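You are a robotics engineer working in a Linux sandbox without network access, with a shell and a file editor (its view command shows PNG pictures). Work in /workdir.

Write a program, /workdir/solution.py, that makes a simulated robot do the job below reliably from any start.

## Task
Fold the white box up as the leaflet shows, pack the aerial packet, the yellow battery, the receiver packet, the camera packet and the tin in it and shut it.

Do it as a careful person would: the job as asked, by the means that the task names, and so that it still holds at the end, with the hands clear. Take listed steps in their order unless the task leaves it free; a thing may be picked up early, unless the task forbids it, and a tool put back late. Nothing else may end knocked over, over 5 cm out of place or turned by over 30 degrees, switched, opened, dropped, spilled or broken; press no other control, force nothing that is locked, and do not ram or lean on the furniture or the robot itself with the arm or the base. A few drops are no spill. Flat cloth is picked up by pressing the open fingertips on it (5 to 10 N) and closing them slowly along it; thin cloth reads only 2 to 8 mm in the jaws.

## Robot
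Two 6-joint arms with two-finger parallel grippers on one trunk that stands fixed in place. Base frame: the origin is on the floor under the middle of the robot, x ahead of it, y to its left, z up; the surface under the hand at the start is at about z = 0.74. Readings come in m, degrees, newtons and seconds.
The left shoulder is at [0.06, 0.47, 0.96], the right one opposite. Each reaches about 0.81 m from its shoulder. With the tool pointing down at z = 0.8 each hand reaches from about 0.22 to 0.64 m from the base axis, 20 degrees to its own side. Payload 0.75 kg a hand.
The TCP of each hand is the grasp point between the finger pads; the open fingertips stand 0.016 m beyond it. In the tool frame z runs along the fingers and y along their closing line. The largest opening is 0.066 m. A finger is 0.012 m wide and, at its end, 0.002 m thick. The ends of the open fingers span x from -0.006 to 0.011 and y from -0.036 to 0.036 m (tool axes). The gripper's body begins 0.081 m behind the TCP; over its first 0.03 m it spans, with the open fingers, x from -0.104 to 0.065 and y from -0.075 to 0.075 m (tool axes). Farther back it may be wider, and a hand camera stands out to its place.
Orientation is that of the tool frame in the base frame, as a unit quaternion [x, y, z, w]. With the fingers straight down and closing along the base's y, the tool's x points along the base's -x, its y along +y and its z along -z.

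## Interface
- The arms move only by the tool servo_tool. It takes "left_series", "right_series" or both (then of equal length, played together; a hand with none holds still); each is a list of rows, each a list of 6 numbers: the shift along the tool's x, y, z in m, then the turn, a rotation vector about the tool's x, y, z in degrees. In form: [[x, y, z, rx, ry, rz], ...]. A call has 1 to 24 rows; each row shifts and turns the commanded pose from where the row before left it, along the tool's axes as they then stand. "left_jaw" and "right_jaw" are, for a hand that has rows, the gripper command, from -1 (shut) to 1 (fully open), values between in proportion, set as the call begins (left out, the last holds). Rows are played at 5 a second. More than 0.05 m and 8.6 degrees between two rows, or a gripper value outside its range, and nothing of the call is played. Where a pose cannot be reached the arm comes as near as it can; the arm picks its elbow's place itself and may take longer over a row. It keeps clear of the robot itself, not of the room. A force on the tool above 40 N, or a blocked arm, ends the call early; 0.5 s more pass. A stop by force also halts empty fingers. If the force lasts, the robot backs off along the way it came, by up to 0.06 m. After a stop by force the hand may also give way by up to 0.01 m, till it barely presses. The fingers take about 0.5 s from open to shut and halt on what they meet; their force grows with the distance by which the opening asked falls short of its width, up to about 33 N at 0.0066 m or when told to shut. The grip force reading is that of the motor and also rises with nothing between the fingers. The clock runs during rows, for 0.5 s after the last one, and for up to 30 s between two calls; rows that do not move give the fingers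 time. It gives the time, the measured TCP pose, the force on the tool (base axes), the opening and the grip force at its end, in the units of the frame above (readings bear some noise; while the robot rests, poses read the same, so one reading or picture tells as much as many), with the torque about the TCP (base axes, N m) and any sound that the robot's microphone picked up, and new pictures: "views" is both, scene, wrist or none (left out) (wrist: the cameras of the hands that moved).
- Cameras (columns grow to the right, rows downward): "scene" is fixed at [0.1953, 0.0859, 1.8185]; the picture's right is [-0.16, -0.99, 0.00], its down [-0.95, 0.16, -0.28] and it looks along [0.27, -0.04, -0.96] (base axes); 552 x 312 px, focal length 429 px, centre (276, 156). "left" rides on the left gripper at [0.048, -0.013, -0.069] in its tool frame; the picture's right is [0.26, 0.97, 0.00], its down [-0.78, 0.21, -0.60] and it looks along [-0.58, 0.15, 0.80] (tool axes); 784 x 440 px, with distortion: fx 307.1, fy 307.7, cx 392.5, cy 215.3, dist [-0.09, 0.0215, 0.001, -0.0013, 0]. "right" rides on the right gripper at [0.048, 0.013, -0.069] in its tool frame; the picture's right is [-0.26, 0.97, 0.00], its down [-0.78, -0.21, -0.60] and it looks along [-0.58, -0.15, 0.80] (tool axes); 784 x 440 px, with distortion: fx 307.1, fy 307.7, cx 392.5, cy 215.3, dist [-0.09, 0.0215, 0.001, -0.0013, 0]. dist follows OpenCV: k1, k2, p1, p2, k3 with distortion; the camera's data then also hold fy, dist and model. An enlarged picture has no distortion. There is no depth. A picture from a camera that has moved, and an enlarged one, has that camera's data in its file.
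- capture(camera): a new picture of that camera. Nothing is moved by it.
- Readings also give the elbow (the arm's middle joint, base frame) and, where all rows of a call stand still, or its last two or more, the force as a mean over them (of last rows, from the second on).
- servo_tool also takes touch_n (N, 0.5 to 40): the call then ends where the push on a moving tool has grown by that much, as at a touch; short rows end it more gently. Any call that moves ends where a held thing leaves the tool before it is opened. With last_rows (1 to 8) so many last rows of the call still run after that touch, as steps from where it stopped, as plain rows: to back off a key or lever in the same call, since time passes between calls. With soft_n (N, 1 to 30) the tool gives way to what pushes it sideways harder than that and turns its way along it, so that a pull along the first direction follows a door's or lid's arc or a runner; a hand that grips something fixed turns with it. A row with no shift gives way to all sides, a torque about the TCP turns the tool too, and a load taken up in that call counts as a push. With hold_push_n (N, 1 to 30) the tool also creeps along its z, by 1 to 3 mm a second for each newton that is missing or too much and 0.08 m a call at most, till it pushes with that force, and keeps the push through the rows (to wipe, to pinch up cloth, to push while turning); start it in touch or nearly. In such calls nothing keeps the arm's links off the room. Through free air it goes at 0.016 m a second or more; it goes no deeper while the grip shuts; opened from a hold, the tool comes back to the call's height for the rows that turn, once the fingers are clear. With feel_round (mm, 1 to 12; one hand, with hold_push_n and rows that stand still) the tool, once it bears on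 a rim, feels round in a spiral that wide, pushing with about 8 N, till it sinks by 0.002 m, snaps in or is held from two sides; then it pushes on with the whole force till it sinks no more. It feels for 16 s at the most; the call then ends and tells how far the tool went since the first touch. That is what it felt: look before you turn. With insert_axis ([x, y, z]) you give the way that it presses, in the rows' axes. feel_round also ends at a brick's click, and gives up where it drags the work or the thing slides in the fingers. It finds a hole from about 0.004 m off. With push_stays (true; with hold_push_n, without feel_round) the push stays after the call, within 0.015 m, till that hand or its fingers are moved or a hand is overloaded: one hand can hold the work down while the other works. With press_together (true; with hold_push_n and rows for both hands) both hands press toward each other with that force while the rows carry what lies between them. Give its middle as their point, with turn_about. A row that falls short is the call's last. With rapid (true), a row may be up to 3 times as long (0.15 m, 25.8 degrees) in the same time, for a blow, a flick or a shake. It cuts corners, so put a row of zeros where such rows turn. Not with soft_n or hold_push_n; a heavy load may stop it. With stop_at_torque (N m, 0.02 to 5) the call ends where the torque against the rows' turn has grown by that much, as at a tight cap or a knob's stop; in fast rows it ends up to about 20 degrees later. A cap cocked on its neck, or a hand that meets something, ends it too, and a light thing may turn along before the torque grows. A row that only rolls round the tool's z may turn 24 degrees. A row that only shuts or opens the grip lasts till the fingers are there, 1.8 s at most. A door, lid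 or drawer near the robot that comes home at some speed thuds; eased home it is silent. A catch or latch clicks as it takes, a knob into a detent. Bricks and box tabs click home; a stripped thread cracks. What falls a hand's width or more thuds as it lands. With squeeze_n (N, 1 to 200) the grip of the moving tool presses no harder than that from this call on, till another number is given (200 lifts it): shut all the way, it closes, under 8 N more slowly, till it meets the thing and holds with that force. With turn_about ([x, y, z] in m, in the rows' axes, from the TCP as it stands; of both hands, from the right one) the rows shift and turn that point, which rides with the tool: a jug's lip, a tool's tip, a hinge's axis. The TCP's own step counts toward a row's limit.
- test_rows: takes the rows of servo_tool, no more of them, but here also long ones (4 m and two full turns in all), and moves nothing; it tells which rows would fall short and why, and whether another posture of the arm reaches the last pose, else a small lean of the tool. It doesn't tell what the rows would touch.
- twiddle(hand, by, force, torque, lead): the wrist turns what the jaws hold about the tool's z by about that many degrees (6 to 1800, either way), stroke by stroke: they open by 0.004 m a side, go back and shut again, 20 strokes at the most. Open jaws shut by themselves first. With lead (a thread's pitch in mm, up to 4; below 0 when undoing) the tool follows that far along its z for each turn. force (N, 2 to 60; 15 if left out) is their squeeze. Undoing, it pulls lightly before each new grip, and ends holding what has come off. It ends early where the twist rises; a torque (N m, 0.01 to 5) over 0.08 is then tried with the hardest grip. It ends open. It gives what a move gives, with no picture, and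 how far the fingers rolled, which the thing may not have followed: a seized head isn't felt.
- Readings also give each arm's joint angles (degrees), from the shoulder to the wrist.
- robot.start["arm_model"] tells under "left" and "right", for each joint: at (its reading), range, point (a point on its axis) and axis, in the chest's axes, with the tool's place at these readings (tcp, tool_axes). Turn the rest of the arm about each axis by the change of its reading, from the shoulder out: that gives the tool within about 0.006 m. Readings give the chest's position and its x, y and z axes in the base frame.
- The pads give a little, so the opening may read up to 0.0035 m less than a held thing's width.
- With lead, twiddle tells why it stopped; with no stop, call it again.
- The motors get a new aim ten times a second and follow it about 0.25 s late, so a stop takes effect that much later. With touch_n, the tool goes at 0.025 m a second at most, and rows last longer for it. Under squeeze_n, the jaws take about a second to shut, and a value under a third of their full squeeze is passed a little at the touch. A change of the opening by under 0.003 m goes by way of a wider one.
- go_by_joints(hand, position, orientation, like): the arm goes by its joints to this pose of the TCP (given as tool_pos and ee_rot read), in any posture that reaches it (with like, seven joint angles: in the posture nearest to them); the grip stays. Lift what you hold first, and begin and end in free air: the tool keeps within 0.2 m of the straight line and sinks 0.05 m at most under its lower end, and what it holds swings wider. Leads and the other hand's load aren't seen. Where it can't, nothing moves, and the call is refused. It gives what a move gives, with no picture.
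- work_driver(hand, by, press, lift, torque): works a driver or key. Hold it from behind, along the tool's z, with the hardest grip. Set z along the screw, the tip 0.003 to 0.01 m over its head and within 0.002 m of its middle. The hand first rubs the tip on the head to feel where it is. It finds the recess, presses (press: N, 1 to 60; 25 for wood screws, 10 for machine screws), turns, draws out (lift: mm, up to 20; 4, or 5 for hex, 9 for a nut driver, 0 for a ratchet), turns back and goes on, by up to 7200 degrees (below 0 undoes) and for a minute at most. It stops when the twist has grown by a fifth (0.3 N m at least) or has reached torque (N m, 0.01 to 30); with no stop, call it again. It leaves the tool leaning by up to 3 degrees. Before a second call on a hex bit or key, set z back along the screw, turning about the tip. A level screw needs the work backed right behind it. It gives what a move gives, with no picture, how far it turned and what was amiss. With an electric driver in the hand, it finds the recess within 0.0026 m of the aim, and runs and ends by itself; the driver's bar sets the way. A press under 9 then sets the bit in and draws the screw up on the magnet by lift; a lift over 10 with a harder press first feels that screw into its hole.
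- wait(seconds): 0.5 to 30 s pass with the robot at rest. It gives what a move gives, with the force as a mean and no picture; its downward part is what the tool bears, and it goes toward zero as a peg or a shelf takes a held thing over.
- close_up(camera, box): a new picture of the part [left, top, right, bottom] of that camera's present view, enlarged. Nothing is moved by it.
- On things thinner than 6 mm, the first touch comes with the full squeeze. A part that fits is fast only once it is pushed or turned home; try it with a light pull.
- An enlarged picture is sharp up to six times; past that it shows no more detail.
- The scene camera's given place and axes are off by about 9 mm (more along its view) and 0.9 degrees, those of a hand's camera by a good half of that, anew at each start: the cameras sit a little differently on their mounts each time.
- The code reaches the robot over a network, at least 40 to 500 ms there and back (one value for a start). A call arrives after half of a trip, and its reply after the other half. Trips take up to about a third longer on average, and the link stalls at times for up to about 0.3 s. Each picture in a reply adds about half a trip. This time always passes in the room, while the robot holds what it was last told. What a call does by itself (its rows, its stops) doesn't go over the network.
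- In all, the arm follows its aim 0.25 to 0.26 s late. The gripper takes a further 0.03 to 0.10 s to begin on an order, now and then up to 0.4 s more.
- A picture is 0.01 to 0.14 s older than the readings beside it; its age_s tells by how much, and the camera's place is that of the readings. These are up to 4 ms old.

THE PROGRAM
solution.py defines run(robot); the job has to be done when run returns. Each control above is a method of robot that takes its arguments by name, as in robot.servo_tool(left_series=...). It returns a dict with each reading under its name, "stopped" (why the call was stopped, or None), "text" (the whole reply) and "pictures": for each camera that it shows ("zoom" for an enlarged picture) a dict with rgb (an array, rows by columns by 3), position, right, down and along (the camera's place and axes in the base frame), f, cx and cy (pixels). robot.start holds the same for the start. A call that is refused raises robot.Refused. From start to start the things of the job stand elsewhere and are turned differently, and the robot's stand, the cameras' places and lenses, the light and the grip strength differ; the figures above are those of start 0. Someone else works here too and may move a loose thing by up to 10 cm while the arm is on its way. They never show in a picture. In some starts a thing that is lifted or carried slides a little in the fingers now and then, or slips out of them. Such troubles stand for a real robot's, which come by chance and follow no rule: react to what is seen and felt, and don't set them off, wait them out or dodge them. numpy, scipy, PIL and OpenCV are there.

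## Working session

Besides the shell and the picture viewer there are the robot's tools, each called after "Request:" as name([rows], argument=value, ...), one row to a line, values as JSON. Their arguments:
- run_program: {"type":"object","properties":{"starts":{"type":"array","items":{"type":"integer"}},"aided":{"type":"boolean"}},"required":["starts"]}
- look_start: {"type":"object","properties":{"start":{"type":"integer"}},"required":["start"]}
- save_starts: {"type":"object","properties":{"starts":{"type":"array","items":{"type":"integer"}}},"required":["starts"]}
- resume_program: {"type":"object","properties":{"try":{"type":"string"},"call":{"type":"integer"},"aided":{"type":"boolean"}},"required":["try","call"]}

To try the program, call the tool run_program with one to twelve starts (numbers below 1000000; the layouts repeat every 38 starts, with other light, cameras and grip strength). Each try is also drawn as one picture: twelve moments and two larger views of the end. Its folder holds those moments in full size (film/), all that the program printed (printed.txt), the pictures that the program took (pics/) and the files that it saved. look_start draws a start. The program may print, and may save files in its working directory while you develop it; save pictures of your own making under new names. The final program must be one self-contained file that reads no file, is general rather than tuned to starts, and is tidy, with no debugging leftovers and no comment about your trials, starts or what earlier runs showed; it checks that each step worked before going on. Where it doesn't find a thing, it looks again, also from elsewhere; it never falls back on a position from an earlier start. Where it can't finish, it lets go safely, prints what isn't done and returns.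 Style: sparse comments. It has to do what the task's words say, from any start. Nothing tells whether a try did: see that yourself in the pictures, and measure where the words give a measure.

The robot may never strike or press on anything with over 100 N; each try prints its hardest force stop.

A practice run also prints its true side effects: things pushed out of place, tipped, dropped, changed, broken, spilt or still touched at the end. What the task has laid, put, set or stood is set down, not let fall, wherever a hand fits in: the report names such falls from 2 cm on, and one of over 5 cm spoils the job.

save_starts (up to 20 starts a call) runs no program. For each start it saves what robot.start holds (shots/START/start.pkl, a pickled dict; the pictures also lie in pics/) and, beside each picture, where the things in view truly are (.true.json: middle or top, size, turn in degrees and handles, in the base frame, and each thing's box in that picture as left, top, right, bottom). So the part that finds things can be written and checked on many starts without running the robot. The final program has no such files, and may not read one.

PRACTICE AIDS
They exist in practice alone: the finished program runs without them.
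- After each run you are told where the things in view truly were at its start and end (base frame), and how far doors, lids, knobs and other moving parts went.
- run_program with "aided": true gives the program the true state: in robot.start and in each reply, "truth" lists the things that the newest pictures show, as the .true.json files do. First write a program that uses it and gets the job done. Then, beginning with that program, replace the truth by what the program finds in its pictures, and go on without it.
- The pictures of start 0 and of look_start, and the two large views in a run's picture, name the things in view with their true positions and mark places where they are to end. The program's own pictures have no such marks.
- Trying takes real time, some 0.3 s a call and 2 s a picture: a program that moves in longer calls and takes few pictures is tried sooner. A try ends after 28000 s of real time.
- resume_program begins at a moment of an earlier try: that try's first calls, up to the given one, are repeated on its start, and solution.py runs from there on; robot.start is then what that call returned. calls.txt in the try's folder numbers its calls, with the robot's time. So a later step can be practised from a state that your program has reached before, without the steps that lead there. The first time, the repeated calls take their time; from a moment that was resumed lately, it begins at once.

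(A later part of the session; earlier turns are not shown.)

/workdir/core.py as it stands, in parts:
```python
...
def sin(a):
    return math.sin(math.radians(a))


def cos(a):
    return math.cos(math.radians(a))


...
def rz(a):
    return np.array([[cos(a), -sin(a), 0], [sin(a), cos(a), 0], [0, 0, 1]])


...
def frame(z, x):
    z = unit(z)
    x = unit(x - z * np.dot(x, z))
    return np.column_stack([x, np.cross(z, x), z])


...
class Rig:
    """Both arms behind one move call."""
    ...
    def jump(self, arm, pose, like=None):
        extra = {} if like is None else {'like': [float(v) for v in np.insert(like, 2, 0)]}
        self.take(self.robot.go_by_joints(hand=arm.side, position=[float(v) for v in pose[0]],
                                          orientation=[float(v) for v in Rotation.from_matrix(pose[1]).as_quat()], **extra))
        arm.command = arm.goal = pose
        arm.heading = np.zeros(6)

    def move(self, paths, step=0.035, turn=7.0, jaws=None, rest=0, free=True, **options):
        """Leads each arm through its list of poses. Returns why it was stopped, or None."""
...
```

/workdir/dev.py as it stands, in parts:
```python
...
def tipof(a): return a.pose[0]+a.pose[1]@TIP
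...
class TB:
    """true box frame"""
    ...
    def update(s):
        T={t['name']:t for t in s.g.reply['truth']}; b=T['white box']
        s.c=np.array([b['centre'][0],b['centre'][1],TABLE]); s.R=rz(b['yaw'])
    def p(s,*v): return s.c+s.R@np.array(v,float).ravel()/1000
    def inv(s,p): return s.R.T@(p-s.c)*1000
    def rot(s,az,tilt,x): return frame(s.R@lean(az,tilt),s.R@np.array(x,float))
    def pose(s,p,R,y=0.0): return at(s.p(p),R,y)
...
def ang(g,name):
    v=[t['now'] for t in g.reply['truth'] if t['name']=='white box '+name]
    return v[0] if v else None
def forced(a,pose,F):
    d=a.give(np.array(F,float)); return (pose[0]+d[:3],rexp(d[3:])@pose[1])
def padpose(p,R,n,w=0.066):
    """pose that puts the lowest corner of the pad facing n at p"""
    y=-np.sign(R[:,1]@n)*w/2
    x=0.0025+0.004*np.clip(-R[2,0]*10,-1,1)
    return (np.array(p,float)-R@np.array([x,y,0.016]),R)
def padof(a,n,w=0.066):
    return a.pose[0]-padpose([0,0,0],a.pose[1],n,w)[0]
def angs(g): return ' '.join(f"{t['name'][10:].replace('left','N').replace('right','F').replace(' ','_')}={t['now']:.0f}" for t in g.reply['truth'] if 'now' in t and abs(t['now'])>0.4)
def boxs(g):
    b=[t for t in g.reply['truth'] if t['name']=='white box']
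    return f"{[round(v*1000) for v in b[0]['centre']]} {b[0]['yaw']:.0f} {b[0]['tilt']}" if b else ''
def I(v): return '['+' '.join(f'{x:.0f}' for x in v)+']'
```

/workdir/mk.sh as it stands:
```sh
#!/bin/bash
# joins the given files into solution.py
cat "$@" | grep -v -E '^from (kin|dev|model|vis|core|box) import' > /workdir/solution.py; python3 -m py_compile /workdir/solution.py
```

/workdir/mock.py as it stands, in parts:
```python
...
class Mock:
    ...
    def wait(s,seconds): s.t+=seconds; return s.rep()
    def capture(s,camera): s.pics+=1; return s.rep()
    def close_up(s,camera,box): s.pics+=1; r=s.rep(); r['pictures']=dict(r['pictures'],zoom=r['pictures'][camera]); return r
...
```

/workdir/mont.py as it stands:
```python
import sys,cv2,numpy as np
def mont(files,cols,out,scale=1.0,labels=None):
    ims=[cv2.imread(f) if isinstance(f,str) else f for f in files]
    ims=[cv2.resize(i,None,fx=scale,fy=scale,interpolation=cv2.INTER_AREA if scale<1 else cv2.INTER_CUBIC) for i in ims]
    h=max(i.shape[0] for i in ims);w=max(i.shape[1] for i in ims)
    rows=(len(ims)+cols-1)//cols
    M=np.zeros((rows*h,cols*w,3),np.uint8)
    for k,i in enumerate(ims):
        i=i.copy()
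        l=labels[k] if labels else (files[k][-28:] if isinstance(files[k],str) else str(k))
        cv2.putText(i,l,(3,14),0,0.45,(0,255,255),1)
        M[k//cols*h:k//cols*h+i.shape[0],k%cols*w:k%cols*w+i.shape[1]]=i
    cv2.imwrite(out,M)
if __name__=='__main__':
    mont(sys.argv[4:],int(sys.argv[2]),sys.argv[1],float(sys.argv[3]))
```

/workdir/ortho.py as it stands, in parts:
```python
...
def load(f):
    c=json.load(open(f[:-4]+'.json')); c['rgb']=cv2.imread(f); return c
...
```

Request:
run_program(starts=[22], aided=true)

```text
start 22: the program ran to its end; ended at 38 s after 22 calls; force stops 0; side effects: spares box is still touched; picture: runs/013_start22/film.png
truly, at the start (base frame, m): white box middle [0.426, -0.058, 0.741], turned 3.0 degrees; aerial packet middle [0.44, 0.466, 0.751], turned 49.0 degrees; white box inside top [0.426, -0.056, 0.743], turned 3.0 degrees; yellow battery middle [0.415, -0.302, 0.75], turned 79.0 degrees; receiver packet middle [0.337, 0.324, 0.75], turned -170.0 degrees; camera packet middle [0.58, 0.454, 0.751], turned 113.0 degrees; tin middle [0.341, -0.291, 0.751], turned -51.0 degrees; white box lid flap middle [0.411, 0.244, 0.741], turned to 0.0 degrees (shut 90.0, open 0.0); white box left side middle [0.301, -0.064, 0.741], turned to 0.0 degrees (shut 90.0, open 0.0); white box left front ear middle [0.306, -0.171, 0.741], turned to -0.0 degrees (shut 90.0, open 0.0); white box lid middle [0.416, 0.148, 0.741], turned to 0.0 degrees (shut 90.0, open 0.0); white box front wall middle [0.431, -0.163, 0.741], turned to -0.0 degrees (shut 90.0, open 0.0); white box right lid wing middle [0.531, 0.157, 0.741], turned to 0.0 degrees (shut 90.0, open 0.0); white box wall top middle [0.433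, -0.191, 0.741], turned to -0.0 degrees (shut 90.0, open 0.0); white box left back ear middle [0.295, 0.041, 0.741], turned to 0.0 degrees (shut 90.0, open 0.0); white box inner wall middle [0.434, -0.218, 0.741], turned to -0.0 degrees (shut 90.0, open 0.0)
truly, at the end (base frame, m): white box middle [0.432, -0.051, 0.741], turned 8.0 degrees; aerial packet middle [0.44, 0.466, 0.751], turned 49.0 degrees; white box inside top [0.432, -0.049, 0.743], turned 8.0 degrees; yellow battery middle [0.415, -0.302, 0.75], turned 79.0 degrees; receiver packet middle [0.337, 0.324, 0.75], turned -170.0 degrees; camera packet middle [0.58, 0.454, 0.751], turned 113.0 degrees; tin middle [0.341, -0.291, 0.751], turned -51.0 degrees; white box back wall middle [0.418, 0.054, 0.741], turned to 0.1 degrees (shut 90.0, open 0.0); white box left side middle [0.307, -0.068, 0.742], turned to 0.1 degrees (shut 90.0, open 0.0); white box left front ear middle [0.321, -0.174, 0.742], turned to 0.3 degrees (shut 90.0, open 0.0); white box left back ear middle [0.294, 0.037, 0.742], turned to 0.2 degrees (shut 90.0, open 0.0); white box right side middle [0.556, -0.035, 0.742], turned to 0.1 degrees (shut 90.0, open 0.0); white box right back ear middle [0.542, 0.07, 0.742], turned to 0.1 degrees (shut 90.0, open 0.0); white box front wall middle [0.446, -0.156, 0.742], turned to 0.6 degrees (shut 90.0, open 0.0); white box lid middle [0.405, 0.153, 0.742], turned to -0.1 degrees (shut 90.0, open 0.0); white box wall top middle [0.449, -0.183, 0.742], turned to -0.1 degrees (shut 90.0, open 0.0)
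truly, parts that move: white box lid flap turns from 90 (shut) to 0 (open) degrees: 0 at the start, 0 to 0 on the way, 0 at the end; white box left side turns from 90 (shut) to 0 (open) degrees: 0 at the start, 0 to 0.4 on the way, 0.1 at the end; white box left front ear turns from 90 (shut) to 0 (open) degrees: -0 at the start, -0 to 0.3 on the way, 0.3 at the end; white box lid turns from 90 (shut) to 0 (open) degrees: 0 at the start, -0.2 to 0 on the way, -0.1 at the end; white box front wall turns from 90 (shut) to 0 (open) degrees: -0 at the start, -0 to 0.6 on the way, 0.6 at the end; white box right lid wing turns from 90 (shut) to 0 (open) degrees: 0 at the start, 0 to 0 on the way, 0 at the end; white box wall top turns from 90 (shut) to 0 (open) degrees: -0 at the start, -0.1 to -0 on the way, -0.1 at the end; white box left back ear turns from 90 (shut) to 0 (open) degrees: 0 at the start, 0 to 0.2 on the way, 0.2 at the end
above [-161.8  -42.8   21.2] F [-2 -3 2] L [-9 37 17] [-3 5 2] [426, -58, 741] 3 0  
above [-156.3  -38.1    6.9] F [-2 -2 2] L [-10 33 11] [-1 2 2] [426, -58, 741] 3 0  
touch [-155.1  -39.1   -0.3] F [-2 -2 5] L [-10 36 3] [-2 5 4] [428, -58, 741] 3 0  
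hold [-154.7  -38.5   -0.2] F [-5 -1 5] L [-10 37 2] [8 -9 23] [428, -57, 741] 4 0  
in [-157.6  -38.1   -0.7] F [-8 -1 4] L [-12 36 2] [6 -6 22] [428, -57, 741] 4 0  
in [-155.6  -36.6   -0.7] F [-14 -3 10] L [-11 37 2] [7 -6 26] [429, -56, 741] 4 0  
N6 [-152.8  -36.5   -0.5] F [-13 -1 0] L [-10 39 2] [10 -4 27] [430, -54, 741] 5 0  
N12 [-149.7  -37.1   -0.6] F [-21 -2 3] L [-9 40 2] [15 -2 28] [432, -52, 741] 7 0 front_wall=1 
th2 [-148.9  -38.    -0.3] F [-17 -1 2] L [-9 40 2] [16 -4 27] [433, -52, 741] 7 0 front_wall=1 
th4 [-148.4  -38.6   -0.2] F [-17 -1 0] L [-9 41 2] [16 -4 27] [433, -51, 741] 7 0 front_wall=1 
th7 [-131.1  -44.3    6.2] F [1 -0 -2] L [-9 41 2] [15 -0 28] [433, -51, 741] 8 0 front_wall=1 
th10 [-125.8  -46.5    9.4] F [2 2 -3] L [-10 41 2] [13 -1 27] [433, -51, 741] 8 0 front_wall=1 
th15 [-126.2  -47.2   12.2] F [3 2 -3] L [-10 41 2] [11 -1 27] [433, -51, 741] 8 0 front_wall=1 
th20 [-125.6  -46.3   14.8] F [2 1 -2] L [-10 41 2] [12 -1 28] [432, -51, 741] 8 0 front_wall=1 
th30 [-125.8  -46.6   20.9] F [1 1 -4] L [-10 41 2] [11 -4 26] [432, -51, 741] 8 0 front_wall=1 
th40 [-128.2  -45.5   26.7] F [-1 1 -3] L [-10 41 2] [9 -2 25] [432, -51, 741] 8 0 front_wall=1 
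th50 [-126.1  -44.1   31.6] F [0 0 -3] L [-10 41 2] [6 -1 28] [432, -51, 741] 8 0 front_wall=1 
th60 [-120.5  -41.    37.7] F [-0 0 -2] L [-10 41 2] [3 -3 26] [432, -51, 741] 8 0 front_wall=1 
off [-158.9  -40.9   40.4] F [3 2 -3] L [-10 41 2] [4 -3 24] [432, -51, 741] 8 0 front_wall=1
```

```bash
cd /workdir && cat runs/013_start22/calls.txt | cut -c1-100 | head -20; cat > e7.py <<'EOF'
def run(robot):
    r=robot.capture(camera='right')
    robot.close_up(camera='right',box=[200,150,340,230])
    robot.close_up(camera='right',box=[440,150,580,230])
EOF
./mk.sh core.py dev.py e7.py
```

```text
1 2.7 s go_by_joints
2 4.7 s go_by_joints
3 6.7 s servo_tool
4 8.3 s servo_tool
5 10.7 s servo_tool
6 13.6 s servo_tool
7 15.6 s servo_tool
8 17.4 s servo_tool
9 19.2 s servo_tool
10 20.9 s servo_tool
11 22.0 s servo_tool
12 23.1 s servo_tool
13 24.3 s servo_tool
14 25.6 s servo_tool
15 26.9 s servo_tool
16 28.4 s servo_tool
17 30.2 s servo_tool
18 31.6 s servo_tool
19 32.9 s servo_tool
20 34.3 s servo_tool
```

View /workdir/runs/013_start22/film.png

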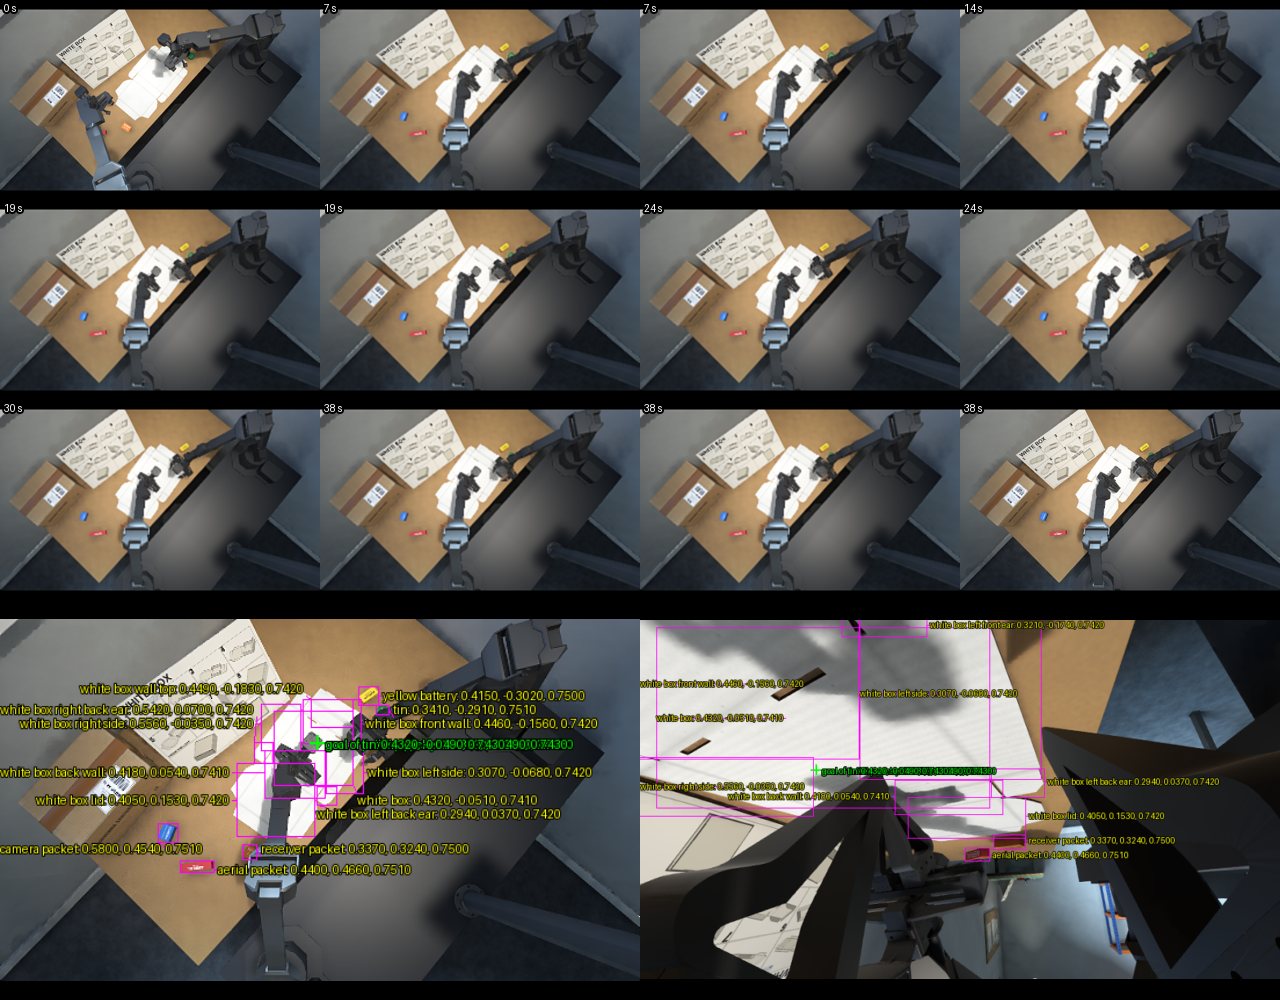

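```bash
cd /workdir && cat > e7.py <<'EOF'
def run(robot):
    r=robot.capture(camera='right')
    robot.close_up(camera='right',box=[430,95,560,168])
EOF
./mk.sh core.py dev.py e7.py
```

```text
(no output)
```

Request:
resume_program(try="013_start22", call=11, aided=true)

```text
start 22: the program ran to its end; ended at 24 s after 2 calls; force stops 0; side effects: spares box is still touched; spares box left side is still touched; picture: runs/014_start22/film.png
truly, at the start (base frame, m): white box middle [0.426, -0.058, 0.741], turned 3.0 degrees; aerial packet middle [0.44, 0.466, 0.751], turned 49.0 degrees; white box inside top [0.426, -0.056, 0.743], turned 3.0 degrees; yellow battery middle [0.415, -0.302, 0.75], turned 79.0 degrees; receiver packet middle [0.337, 0.324, 0.75], turned -170.0 degrees; camera packet middle [0.58, 0.454, 0.751], turned 113.0 degrees; tin middle [0.341, -0.291, 0.751], turned -51.0 degrees; white box lid flap middle [0.411, 0.244, 0.741], turned to 0.0 degrees (shut 90.0, open 0.0); white box left side middle [0.301, -0.064, 0.741], turned to 0.0 degrees (shut 90.0, open 0.0); white box left front ear middle [0.306, -0.171, 0.741], turned to -0.0 degrees (shut 90.0, open 0.0); white box lid middle [0.416, 0.148, 0.741], turned to 0.0 degrees (shut 90.0, open 0.0); white box front wall middle [0.431, -0.163, 0.741], turned to -0.0 degrees (shut 90.0, open 0.0); white box right lid wing middle [0.531, 0.157, 0.741], turned to 0.0 degrees (shut 90.0, open 0.0); white box wall top middle [0.433, -0.191, 0.741], turned to -0.0 degrees (shut 90.0, open 0.0); white box left back ear middle [0.295, 0.041, 0.741], turned to 0.0 degrees (shut 90.0, open 0.0); white box inner wall middle [0.434, -0.218, 0.741], turned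 to -0.0 degrees (shut 90.0, open 0.0)
truly, at the end (base frame, m): white box middle [0.433, -0.051, 0.741], turned 7.0 degrees; aerial packet middle [0.44, 0.466, 0.751], turned 49.0 degrees; yellow battery middle [0.415, -0.302, 0.75], turned 79.0 degrees; receiver packet middle [0.337, 0.324, 0.75], turned -170.0 degrees; camera packet middle [0.58, 0.454, 0.751], turned 113.0 degrees; tin middle [0.341, -0.291, 0.751], turned -51.0 degrees; white box left side middle [0.308, -0.067, 0.741], turned to 0.0 degrees (shut 90.0, open 0.0); white box back wall middle [0.42, 0.054, 0.741], turned to 0.1 degrees (shut 90.0, open 0.0); white box left front ear middle [0.322, -0.174, 0.742], turned to 0.3 degrees (shut 90.0, open 0.0); white box left back ear middle [0.295, 0.037, 0.742], turned to 0.2 degrees (shut 90.0, open 0.0); white box front wall middle [0.447, -0.156, 0.742], turned to 0.6 degrees (shut 90.0, open 0.0); white box right side middle [0.558, -0.035, 0.742], turned to 0.1 degrees (shut 90.0, open 0.0); white box right back ear middle [0.544, 0.069, 0.742], turned to 0.1 degrees (shut 90.0, open 0.0); white box wall top middle [0.45, -0.183, 0.742], turned to -0.1 degrees (shut 90.0, open 0.0); white box lid middle [0.407, 0.153, 0.742], turned to -0.1 degrees (shut 90.0, open 0.0); white box inner wall middle [0.454, -0.21, 0.742], turned to -0.0 degrees (shut 90.0, open 0.0)
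truly, parts that move: white box lid flap turns from 90 (shut) to 0 (open) degrees: 0 at the start, 0 to 0 on the way, 0 at the end; white box left side turns from 90 (shut) to 0 (open) degrees: 0 at the start, 0 to 0.4 on the way, 0 at the end; white box left front ear turns from 90 (shut) to 0 (open) degrees: -0 at the start, -0 to 0.3 on the way, 0.3 at the end; white box lid turns from 90 (shut) to 0 (open) degrees: 0 at the start, -0.2 to 0 on the way, -0.1 at the end; white box front wall turns from 90 (shut) to 0 (open) degrees: -0 at the start, -0 to 0.6 on the way, 0.6 at the end; white box right lid wing turns from 90 (shut) to 0 (open) degrees: 0 at the start, 0 to 0 on the way, 0 at the end; white box wall top turns from 90 (shut) to 0 (open) degrees: -0 at the start, -0.1 to -0 on the way, -0.1 at the end; white box left back ear turns from 90 (shut) to 0 (open) degrees: 0 at the start, 0 to 0.2 on the way, 0.2 at the end
```

```bash
cd /workdir && ls runs/014_start22/pics | tail -5; python3 mont.py a 1 1 $(ls runs/014_start22/pics/*.png | tail -2)
```

```text
016_right.json
016_right.png
017_zoom.json
017_zoom.pngTraceback (most recent call last):
  File "/workdir/mont.py", line 15, in <module>
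    mont(sys.argv[4:],int(sys.argv[2]),sys.argv[1],float(sys.argv[3]))
    ~~~~^^^^^^^^^^^^^^^^^^^^^^^^^^^^^^^^^^^^^^^^^^^^^^^^^^^^^^^^^^^^^^
  File "/workdir/mont.py", line 13, in mont
    cv2.imwrite(out,M)
    ~~~~~~~~~~~^^^^^^^
cv2.error: OpenCV(4.12.0) /io/opencv/modules/imgcodecs/src/loadsave.cpp:1051: error: (-2:Unspecified error) could not find a writer for the specified extension in function 'imwrite_'
```

View /workdir/v/a.png

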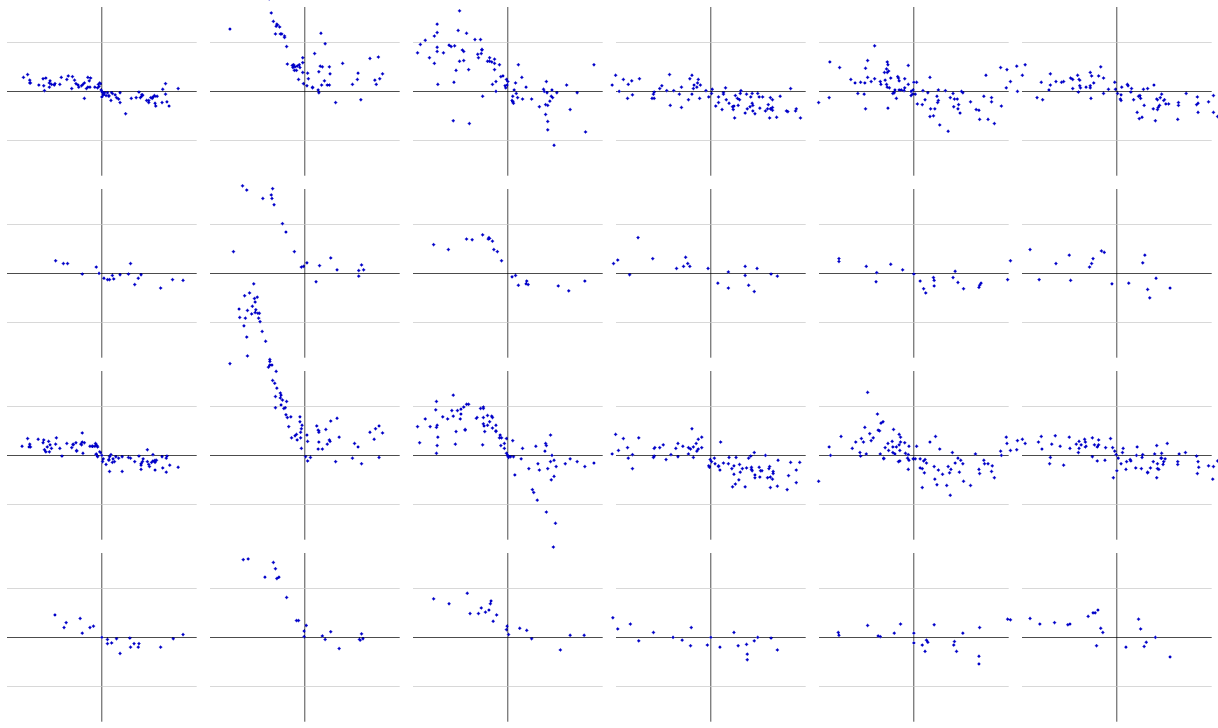

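```bash
cd /workdir && python3 mont.py v/a.png 2 0.9 runs/014_start22/pics/016_right.png runs/014_start22/pics/017_zoom.png
```

```text
(no output)
```

View /workdir/v/a.png

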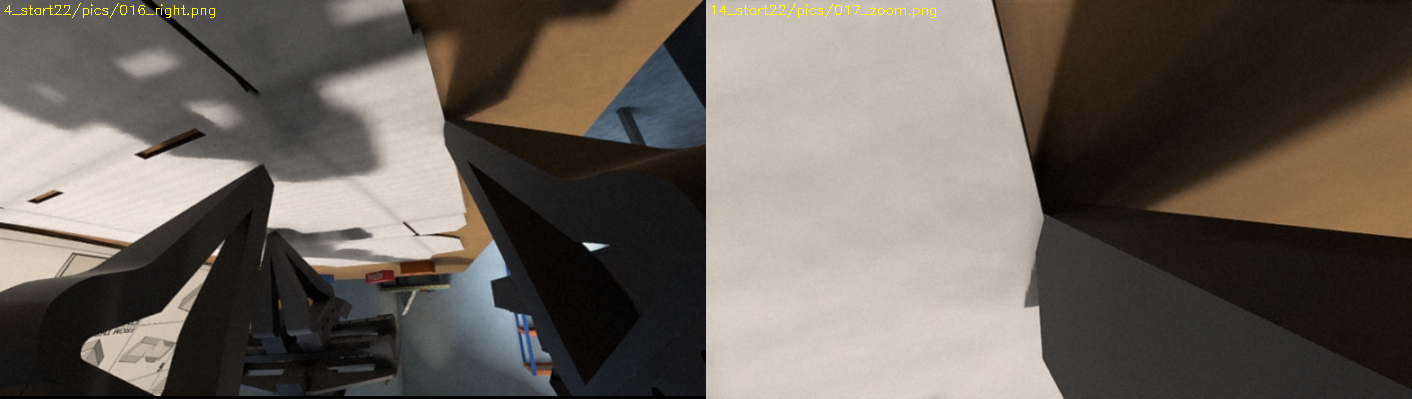

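```bash
cd /workdir
python3 - <<'EOF'
import json,numpy as np
from core import *
for n in range(38):
    T={}
    for c in ('scene','left','right'):
        for t in json.load(open(f'shots/{n}/pics/000_{c}.true.json'))['things']: T.setdefault(t['name'],t)
    b=T['white box']; R=rz(b['yaw']); c=np.array(b['centre'])
    o=f"{n:2d} {c[0]:.2f} {c[1]:5.2f} {b['yaw']:4.0f} "
    for k in ('yellow battery','tin','aerial packet','receiver packet','camera packet'):
        v=R.T@(np.array(T[k]['centre'])-c)*1000; o+=f" {v[0]:4.0f},{v[1]:4.0f}"
    print(o)
EOF
```

```text
 0 0.46 -0.03   -1    15,-386  135,-284 -106, 481   35, 478 -133, 338
 1 0.35 -0.08   25    70,-266  -82,-241  256, 470  160, 496  189, 289Traceback (most recent call last):
  File "<stdin>", line 10, in <module>
KeyError: 'yellow battery'
```

```bash
cd /workdir && python3 - <<'EOF'
import json,numpy as np
from core import *
for n in range(38):
    T={}
    for c in ('scene','left','right'):
        for t in json.load(open(f'shots/{n}/pics/000_{c}.true.json'))['things']: T.setdefault(t['name'],t)
    b=T['white box']; R=rz(b['yaw']); c=np.array(b['centre'])
    o=f"{n:2d} {c[0]:.2f} {c[1]:5.2f} {b['yaw']:4.0f} "
    for k in ('yellow battery','tin','aerial packet','receiver packet','camera packet'):
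        if k not in T: o+='     ?    '; continue
        v=R.T@(np.array(T[k]['centre'])-c)*1000; o+=f" {v[0]:4.0f},{v[1]:4.0f}"
    print(o)
EOF
```

```text
 0 0.46 -0.03   -1    15,-386  135,-284 -106, 481   35, 478 -133, 338
 1 0.35 -0.08   25    70,-266  -82,-241  256, 470  160, 496  189, 289
 2 0.44 -0.07   -3      ?     -131,-291   52, 447 -156, 317  161, 321
 3 0.37 -0.10  -10   273,-162  -14,-281  137, 491  -29, 448 -148, 425
 4 0.39 -0.06   30   -84,-261   94,-275  241, 262  158, 462  296, 409
 5 0.38  0.05    0   -25,-314  183,-257   30, 442  254, 381   83, 366
 6 0.39 -0.01  -28   210,-279  310,-228  -25, 399 -141, 374 -198, 326
 7 0.39 -0.01   14    13,-397 -111,-296  215, 199  310, 314  128, 388
 8 0.37 -0.10  -16   258,-288   43,-372  -43, 397   71, 482 -160, 337
 9 0.41 -0.07   -5   -62,-352  101,-301  111, 440 -143, 426  -89, 567
10 0.46  0.03  -23   243,-439  139,-301  -93, 430 -176, 372 -211, 229
11 0.42  0.01  -27   126,-311  272,-124  -37, 401 -283, 284 -159, 438
12 0.40 -0.14   21   -26,-357  -74,-244  341, 217  222, 253   49, 433
13 0.36  0.03    1   178,-230   23,-397  -41, 423  211, 323  121, 446
14 0.35 -0.11   -1   302,-208  -37,-301  235, 438  148, 527   63, 430
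15 0.44 -0.12   28  -153,-190 -118,-356  141, 456  284, 175  329, 110
16 0.40 -0.05  -14   155,-207  178,-313   11, 485 -148, 403  138, 315
17 0.40 -0.03   17  -141,-279 -151,-387  193, 190  139, 330   63, 452
18 0.41 -0.15    3   138,-285  -38,-245  229, 504  -53, 371  102, 430
19 0.48 -0.05    7  -171,-221  -61,-265   49, 401 -128, 366  -70, 429
20 0.34 -0.10   26    -3,-233   44,-339  192, 282  189, 493  120, 370
21 0.44 -0.11   -9   176,-145   83,-323   71, 480 -129, 528  -69, 438
22 0.43 -0.06    3   -24,-243  -97,-228   41, 523  -69, 386  181, 503
23 0.40 -0.10   20    -2,-324   31,-249  137, 470  245, 441  182, 266
24 0.41 -0.00  156  -229, 199     ?       78,-425  228,-360  -39,-278
25 0.39 -0.15   11   184,-347 -105,-252  199, 299  129, 585   49, 476
26 0.29 -0.15  -22   200,-100  215,-298   31, 401 -139, 339 -119, 466
27 0.39 -0.04    4    31,-351 -117,-283  111, 361  -20, 574  101, 457
28 0.39  0.03   26  -182,-261  -36,-452  376,  63  230, 237  171, 390
29 0.33 -0.07    7    -0,-389  175,-220  176, 294     ?       50, 469
30 0.41  0.05 -170    75, 491  192, 467 -169,-411 -157,-202   25,-258
31 0.32 -0.14   11   125,-310  183,-174   93, 579  180, 294  272, 311
32 0.35 -0.11   11   137,-291   11,-448   41, 440  213, 461  156, 340
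33 0.47 -0.11   37  -328,-212 -422,-279  246, 162  133, 391  217,  60
34 0.48 -0.05    9   -95,-293 -220,-343 -147, 353  -48, 425   95, 412
35 0.47 -0.08   31  -283,-337 -170,-226  271, 256  381, 227  130, 364
36 0.37 -0.11    1   233,-305  -22,-347  213, 319  106, 456  134, 348
37 0.39 -0.10    9  -123,-259   67,-287  174, 435   48, 418  -35, 381
```

```bash
cd /workdir && cat > e8.py <<'EOF'
def run(robot):
    g=Rig(robot); L,R=g.arms['left'],g.arms['right']; b=TB(g)
    RL=b.rot(-75,35,[0,1,0]); Z=np.array([0,0,1.0])
    RR=b.rot(90,60,[-1,0,0]); n=Z
    def s(tag,st=None): print(tag,b.inv(padof(R,n)),'F',I(b.R.T@R.force),'L',I(b.inv(tipof(L))),I(b.R.T@L.force),boxs(g),angs(g),st or '')
    X=-120
    g.jump(R,padpose(b.p(X,-170,100),RR,n)); g.jump(L,b.pose([-85,60,120],RL))
    g.move({L:b.pose([-85,30,20],RL),R:padpose(b.p(X,-152,20),RR,n)},jaws={L:-1,R:1}); s('above')
    g.move({L:b.pose([-85,30,8],RL),R:padpose(b.p(X,-150,9),RR,n)},step=0.005); s('above')
    g.move({L:b.pose([-85,30,1],RL),R:padpose(b.p(X,-150,-2),RR,n)},step=0.003,free=False); s('touch')
    hp=L.pose; z0=b.inv(padof(R,n))[2]
    s('hold',g.move({L:forced(L,hp,-20*Z)},step=0.005,free=False))
    b.update()
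    def go(tag,y,z,F,FL):
        s(tag,g.move({L:forced(L,hp,-20*Z-FL*b.R[:,1]),R:forced(R,padpose(b.p(X,y,z0+z),RR,n),b.R@np.array(F,float))},step=0.004,free=False))
    for y in (-146,-142,-138,-134,-130,-126):
        go(f'in{y}',y,0,[0,3,-2],0)
        if y==-134: robot.capture(camera='right'); robot.close_up(camera='right',box=[430,95,560,168]); robot.close_up(camera='right',box=[230,150,360,223])
    for z in (2,4,8,14): go(f'up{z}',-124,z,[0,3,0],0)
    robot.capture(camera='right')
EOF
./mk.sh core.py dev.py e8.py && python3 mock.py 0
```

```text
mock ok: calls 20 time 27 pictures 4  call 5 left ['table']
```

Request:
run_program(starts=[0], aided=true)

```text
start 0: the program ran to its end; ended at 28 s after 20 calls; force stops 0; side effects: spares box is still touched; spares box left front ear is still touched; picture: runs/015_start0/film.png
truly, at the start (base frame, m): white box middle [0.462, -0.034, 0.741], turned -1.0 degrees; aerial packet middle [0.364, 0.449, 0.751], turned 26.0 degrees; white box inside top [0.463, -0.032, 0.743], turned -1.0 degrees; yellow battery middle [0.47, -0.42, 0.75], turned 4.0 degrees; receiver packet middle [0.505, 0.443, 0.75], turned 167.0 degrees; camera packet middle [0.335, 0.306, 0.751], turned -78.0 degrees; tin middle [0.592, -0.32, 0.751], turned -103.0 degrees; white box lid flap middle [0.466, 0.268, 0.741], turned to 0.0 degrees (shut 90.0, open 0.0); white box lid middle [0.465, 0.172, 0.741], turned to 0.0 degrees (shut 90.0, open 0.0); white box left front ear middle [0.336, -0.14, 0.741], turned to -0.0 degrees (shut 90.0, open 0.0); white box left side middle [0.337, -0.032, 0.741], turned to 0.0 degrees (shut 90.0, open 0.0); white box left lid wing middle [0.35, 0.177, 0.741],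 turned to 0.0 degrees (shut 90.0, open 0.0); white box right lid wing middle [0.581, 0.174, 0.741], turned to 0.0 degrees (shut 90.0, open 0.0); white box front wall middle [0.461, -0.14, 0.741], turned to -0.0 degrees (shut 90.0, open 0.0); white box wall top middle [0.461, -0.167, 0.741], turned to -0.0 degrees (shut 90.0, open 0.0); white box inner wall middle [0.46, -0.194, 0.741], turned to -0.0 degrees (shut 90.0, open 0.0)
truly, at the end (base frame, m): white box middle [0.462, -0.031, 0.741], turned -1.0 degrees; aerial packet middle [0.364, 0.449, 0.751], turned 26.0 degrees; white box inside top [0.462, -0.029, 0.743], turned -1.0 degrees; yellow battery middle [0.47, -0.42, 0.75], turned 4.0 degrees; receiver packet middle [0.505, 0.443, 0.75], turned 167.0 degrees; camera packet middle [0.335, 0.306, 0.751], turned -78.0 degrees; tin middle [0.592, -0.32, 0.751], turned -103.0 degrees; white box left front ear middle [0.335, -0.136, 0.745], turned to 7.3 degrees (shut 90.0, open 0.0); white box left side middle [0.336, -0.029, 0.741], turned to 0.2 degrees (shut 90.0, open 0.0); white box left back ear middle [0.338, 0.076, 0.742], turned to 0.1 degrees (shut 90.0, open 0.0); white box back wall middle [0.463, 0.075, 0.741], turned to 0.2 degrees (shut 90.0, open 0.0); white box wall top middle [0.46, -0.164, 0.742], turned to -0.0 degrees (shut 90.0, open 0.0); white box inner wall middle [0.46, -0.191, 0.742], turned to -0.0 degrees (shut 90.0, open 0.0); white box front wall middle [0.46, -0.137, 0.742], turned to 0.0 degrees (shut 90.0, open 0.0); white box left lid wing middle [0.349, 0.18, 0.742], turned to 0.0 degrees (shut 90.0, open 0.0); white box lid middle [0.464, 0.175, 0.742], turned to -0.1 degrees (shut 90.0, open 0.0)
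truly, parts that move: white box lid flap turns from 90 (shut) to 0 (open) degrees: 0 at the start, 0 to 0 on the way, 0 at the end; white box lid turns from 90 (shut) to 0 (open) degrees: 0 at the start, -0.1 to 0 on the way, -0.1 at the end; white box left front ear turns from 90 (shut) to 0 (open) degrees: -0 at the start, -0.1 to 7.3 on the way, 7.3 at the end; white box left side turns from 90 (shut) to 0 (open) degrees: 0 at the start, 0 to 0.3 on the way, 0.2 at the end; white box left lid wing turns from 90 (shut) to 0 (open) degrees: 0 at the start, 0 to 0 on the way, 0 at the end; white box right lid wing turns from 90 (shut) to 0 (open) degrees: 0 at the start, 0 to 0 on the way, 0 at the end; white box front wall turns from 90 (shut) to 0 (open) degrees: -0 at the start, -0 to -0 on the way, 0 at the end; white box wall top turns from 90 (shut) to 0 (open) degrees: -0 at the start, -0 to -0 on the way, -0 at the end
above [-122.2 -153.8   19.3] F [-1 -1 2] L [-86 32 19] [-3 3 2] [462, -34, 741] -1 0  
above [-119.7 -149.1    8.2] F [-2 -1 3] L [-84 27 10] [-1 1 2] [462, -34, 741] -1 0  
touch [-119.4 -149.3    2.3] F [-7 -11 16] L [-83 28 9] [-4 7 9] [462, -34, 741] -1 0  
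hold [-119.3 -149.2    2.3] F [-8 -12 17] L [-84 29 8] [6 -6 20] [462, -33, 741] -1 0  
in-146 [-119.4 -145.6    2.7] F [-1 -1 -2] L [-84 28 8] [5 -7 24] [462, -33, 741] -1 0  
in-142 [-119.8 -143.4    2.8] F [-6 -10 10] L [-84 28 8] [7 -6 23] [462, -33, 741] -1 0  
in-138 [-118.3 -140.2    2.6] F [-3 -9 10] L [-84 28 8] [5 -7 23] [462, -33, 741] -1 0  
in-134 [-117.4 -137.3    2.5] F [-3 -13 13] L [-84 28 8] [6 -5 23] [462, -33, 741] -1 0  
in-130 [-117.  -134.5    2.3] F [-3 -12 11] L [-84 28 8] [5 -4 23] [462, -33, 741] -1 0  
in-126 [-116.5 -134.3    2.1] F [-7 -23 19] L [-85 28 8] [4 -3 26] [462, -32, 741] -1 0  
up2 [-116.3 -133.3    2.5] F [-7 -22 6] L [-85 29 8] [3 1 28] [462, -32, 741] -1 0  
up4 [-116.3 -133.1    2.5] F [-4 -20 1] L [-85 29 8] [3 1 30] [462, -32, 741] -1 0  
up8 [-116.4 -133.     2.7] F [2 -14 -4] L [-85 29 8] [2 2 30] [462, -31, 741] -1 0  
up14 [-116.8 -131.9    9.6] F [1 -14 -4] L [-85 30 8] [2 2 29] [462, -31, 741] -1 0 N_front_ear=7
```

```bash
cd /workdir && ls runs/015_start0/pics/*.png; python3 mont.py v/a.png 2 0.8 $(ls runs/015_start0/pics/*.png | tail -4)
```

```text
runs/015_start0/pics/000_left.png
runs/015_start0/pics/000_right.png
runs/015_start0/pics/000_scene.png
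runs/015_start0/pics/014_right.png
runs/015_start0/pics/015_zoom.png
runs/015_start0/pics/016_zoom.png
runs/015_start0/pics/024_right.png
```

View /workdir/v/a.png

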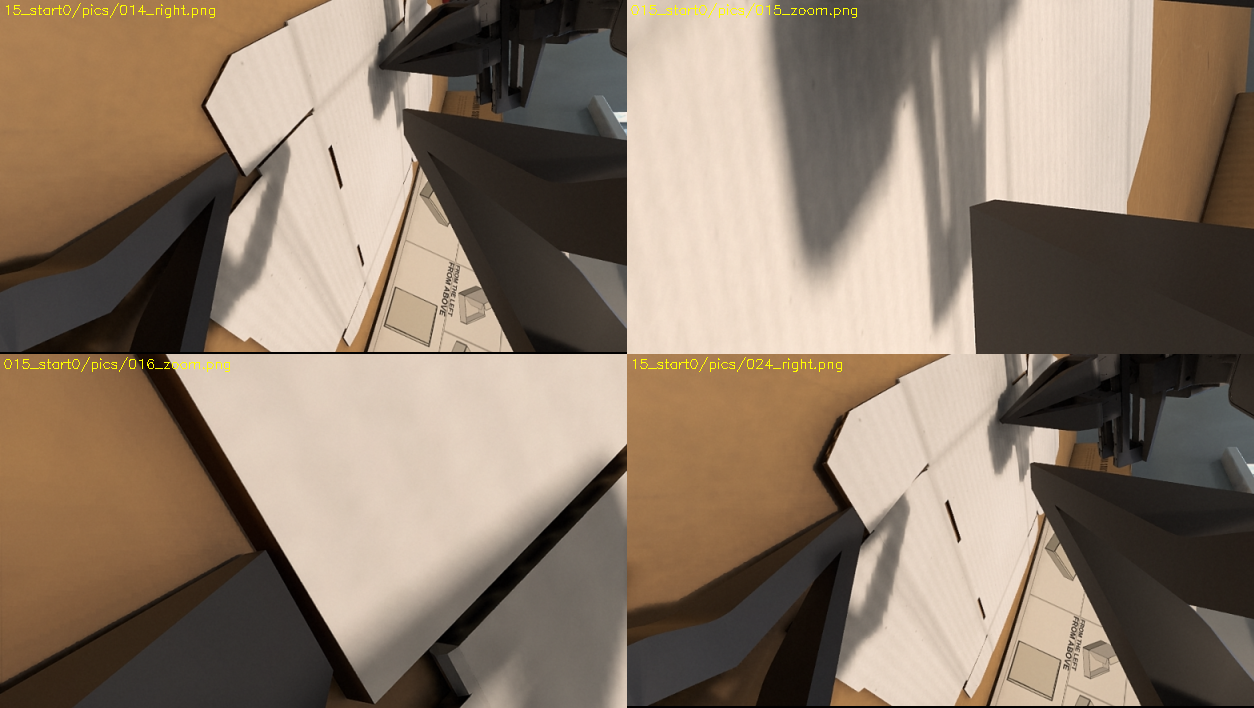

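```bash
cd /workdir
cat > e9.py <<'EOF'
def run(robot):
    g=Rig(robot); L,R=g.arms['left'],g.arms['right']; b=TB(g)
    RL=b.rot(-75,35,[0,1,0]); Z=np.array([0,0,1.0])
    n=b.R[:,0]
    RR=b.rot(72,32,[0,-1,0])
    RR=frame(RR[:,2],np.cross(n,RR[:,2])*np.sign(np.cross(n,RR[:,2])@RR[:,0]))
    def s(tag,st=None): print(tag,b.inv(padof(R,n)),'F',I(b.R.T@R.force),'L',I(b.inv(tipof(L))),I(b.R.T@L.force),boxs(g),angs(g),st or '')
    Y=-30
    g.jump(R,padpose(b.p(-170,-100,120),RR,n)); g.jump(L,b.pose([-20,40,120],RL))
    g.move({L:b.pose([-10,Y+5,20],RL),R:padpose(b.p(-162,Y,20),RR,n)},jaws={L:-1,R:1})
    g.move({L:b.pose([-10,Y+5,10],RL),R:padpose(b.p(-158,Y,8),RR,n)},step=0.005); s('above')
    g.move({L:b.pose([-10,Y+5,4],RL),R:padpose(b.p(-158,Y,-1),RR,n)},step=0.003,free=False); s('touch')
    hp=L.pose; z0=b.inv(padof(R,n))[2]
    s('hold',g.move({L:forced(L,hp,-22*Z)},step=0.005,free=False))
    def go(tag,x,z,F,FL):
        s(tag,g.move({L:forced(L,hp,-22*Z-FL*n),R:forced(R,padpose(b.p(x,Y,z0+z),RR,n),b.R@np.array(F,float))},step=0.004,free=False))
    for i in range(4): go('in',b.inv(padof(R,n))[0]+1,0,[min(4*i+4,14),0,-1],min(4*i,10))
    x0=b.inv(padof(R,n))[0]
    for th in (2,4,6,8,11,15,20,30,40,50):
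        N=14*min(1,(65-th)/45); t=1.0
        go(f'th{th}',x0+48-48*cos(th),48*sin(th),[N*cos(th)+t*sin(th),0,-N*sin(th)+t*cos(th)],N*0.7)
        if th>=11 and ang(g,'left side')<2: return
    go('off',x0-12,45,[0,0,0],0)
    for x,z in ((-100,38),(-92,38),(-84,35),(-76,30)):
        g.move({R:padpose(b.p(-165,Y,14),RR,n)},step=0.01)
        g.move({R:[padpose(b.p(-125,Y,14),RR,n),padpose(b.p(x,Y,z),RR,n)]},step=0.008,free=False); s('over')
        g.move({R:padpose(b.p(-165,Y,z),RR,n)},step=0.01); s('back')
    robot.wait(seconds=20); g.move({R:R.goal}); s('later')
EOF
./mk.sh core.py dev.py e9.py && python3 mock.py 0 2>&1 | head -5
```

```text
  call 5 left ['table']
  call 7 left ['table']
  call 7 left ['table']
  call 7 left ['table']
  call 7 left ['table']
```

Request:
run_program(starts=[0], aided=true)

```text
start 0: the program ran to its end; ended at 25 s after 15 calls; force stops 0; side effects: spares box is still touched; spares box left side is still touched; picture: runs/016_start0/film.png
truly, at the start (base frame, m): white box middle [0.462, -0.034, 0.741], turned -1.0 degrees; aerial packet middle [0.364, 0.449, 0.751], turned 26.0 degrees; white box inside top [0.463, -0.032, 0.743], turned -1.0 degrees; yellow battery middle [0.47, -0.42, 0.75], turned 4.0 degrees; receiver packet middle [0.505, 0.443, 0.75], turned 167.0 degrees; camera packet middle [0.335, 0.306, 0.751], turned -78.0 degrees; tin middle [0.592, -0.32, 0.751], turned -103.0 degrees; white box lid flap middle [0.466, 0.268, 0.741], turned to 0.0 degrees (shut 90.0, open 0.0); white box lid middle [0.465, 0.172, 0.741], turned to 0.0 degrees (shut 90.0, open 0.0); white box left front ear middle [0.336, -0.14, 0.741], turned to -0.0 degrees (shut 90.0, open 0.0); white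 box left side middle [0.337, -0.032, 0.741], turned to 0.0 degrees (shut 90.0, open 0.0); white box left lid wing middle [0.35, 0.177, 0.741], turned to 0.0 degrees (shut 90.0, open 0.0); white box right lid wing middle [0.581, 0.174, 0.741], turned to 0.0 degrees (shut 90.0, open 0.0); white box front wall middle [0.461, -0.14, 0.741], turned to -0.0 degrees (shut 90.0, open 0.0); white box wall top middle [0.461, -0.167, 0.741], turned to -0.0 degrees (shut 90.0, open 0.0); white box inner wall middle [0.46, -0.194, 0.741], turned to -0.0 degrees (shut 90.0, open 0.0)
truly, at the end (base frame, m): white box middle [0.461, -0.032, 0.741], turned -1.0 degrees; aerial packet middle [0.364, 0.449, 0.751], turned 26.0 degrees; white box inside top [0.461, -0.031, 0.743], turned -1.0 degrees; yellow battery middle [0.47, -0.42, 0.75], turned 4.0 degrees; receiver packet middle [0.505, 0.443, 0.75], turned 167.0 degrees; camera packet middle [0.335, 0.306, 0.751], turned -78.0 degrees; tin middle [0.592, -0.32, 0.751], turned -103.0 degrees; white box left side middle [0.336, -0.031, 0.742], turned to 1.4 degrees (shut 90.0, open 0.0); white box left front ear middle [0.334, -0.138, 0.742], turned to 0.1 degrees (shut 90.0, open 0.0); white box front wall middle [0.46, -0.138, 0.742], turned to 0.0 degrees (shut 90.0, open 0.0); white box wall top middle [0.46, -0.166, 0.742], turned to -0.0 degrees (shut 90.0, open 0.0); white box back wall middle [0.463, 0.073, 0.741], turned to 0.0 degrees (shut 90.0, open 0.0); white box right side middle [0.587, -0.034, 0.742], turned to 0.0 degrees (shut 90.0, open 0.0); white box left back ear middle [0.337, 0.074, 0.742], turned to 0.0 degrees (shut 90.0, open 0.0); white box inner wall middle [0.459, -0.192, 0.742], turned to -0.0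 degrees (shut 90.0, open 0.0); white box right front ear middle [0.585, -0.141, 0.742], turned to 0.1 degrees (shut 90.0, open 0.0)
truly, parts that move: white box lid flap turns from 90 (shut) to 0 (open) degrees: 0 at the start, 0 to 0 on the way, 0 at the end; white box lid turns from 90 (shut) to 0 (open) degrees: 0 at the start, 0 to 0 on the way, 0 at the end; white box left front ear turns from 90 (shut) to 0 (open) degrees: -0 at the start, -0 to 0.1 on the way, 0.1 at the end; white box left side turns from 90 (shut) to 0 (open) degrees: 0 at the start, 0 to 1.4 on the way, 1.4 at the end; white box left lid wing turns from 90 (shut) to 0 (open) degrees: 0 at the start, 0 to 0 on the way, 0 at the end; white box right lid wing turns from 90 (shut) to 0 (open) degrees: 0 at the start, 0 to 0 on the way, 0 at the end; white box front wall turns from 90 (shut) to 0 (open) degrees: -0 at the start, -0 to -0 on the way, 0 at the end; white box wall top turns from 90 (shut) to 0 (open) degrees: -0 at the start, -0 to -0 on the way, -0 at the end
above [-156.   -29.3    7.5] F [-2 -3 2] L [-9 -26 10] [-5 6 2] [462, -34, 741] -1 0  
touch [-158.5  -29.2   -0.1] F [-1 -3 3] L [-8 -27 10] [-3 3 5] [463, -34, 741] -1 0  
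hold [-158.2  -28.9    0.4] F [-2 -4 5] L [-10 -26 9] [2 -4 23] [461, -33, 741] -1 0  
in [-152.9  -29.6    0.1] F [-6 -1 2] L [-10 -25 9] [3 -2 23] [461, -33, 741] -1 0  
in [-152.9  -29.    -0. ] F [-16 -2 5] L [-10 -26 9] [14 -9 25] [461, -33, 741] -1 0  
in [-152.7  -26.6   -0.2] F [-22 -3 6] L [-12 -25 9] [8 2 20] [461, -33, 741] -1 0  
in [-152.6  -26.9   -0.5] F [-23 -0 1] L [-12 -25 9] [16 -3 27] [461, -33, 741] -1 0  
th2 [-152.6  -26.9   -0. ] F [-22 1 -2] L [-12 -25 9] [15 -3 24] [461, -32, 741] -1 0  
th4 [-152.7  -25.6    0.8] F [-21 1 -2] L [-12 -25 9] [15 -3 24] [461, -32, 741] -1 0 N_side=1 
th6 [-152.7  -25.6    1. ] F [-20 0 -2] L [-12 -25 9] [16 -3 24] [461, -32, 741] -1 0 N_side=1 
th8 [-152.7  -26.2    0.9] F [-19 3 -3] L [-12 -25 9] [16 -3 24] [461, -32, 741] -1 0 N_side=1 
th11 [-152.5  -27.1    1.3] F [-19 2 -3] L [-12 -25 9] [16 -3 24] [461, -32, 741] -1 0 N_side=1
```

```bash
cd /workdir && sed -i "s/        if th>=11 and ang(g,'left side')<2: return/        if th>=30 and ang(g,'left side')<5: return/; s/for th in (2,4,6,8,11,15,20,30,40,50)/for th in (4,11,14,17,20,23,26,30,35,40,50)/; s/N=14\*min(1,(65-th)\/45)/N=14*min(1,(70-th)\/40)/" e9.py && ./mk.sh core.py dev.py e9.py
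```

```text
(no output)
```

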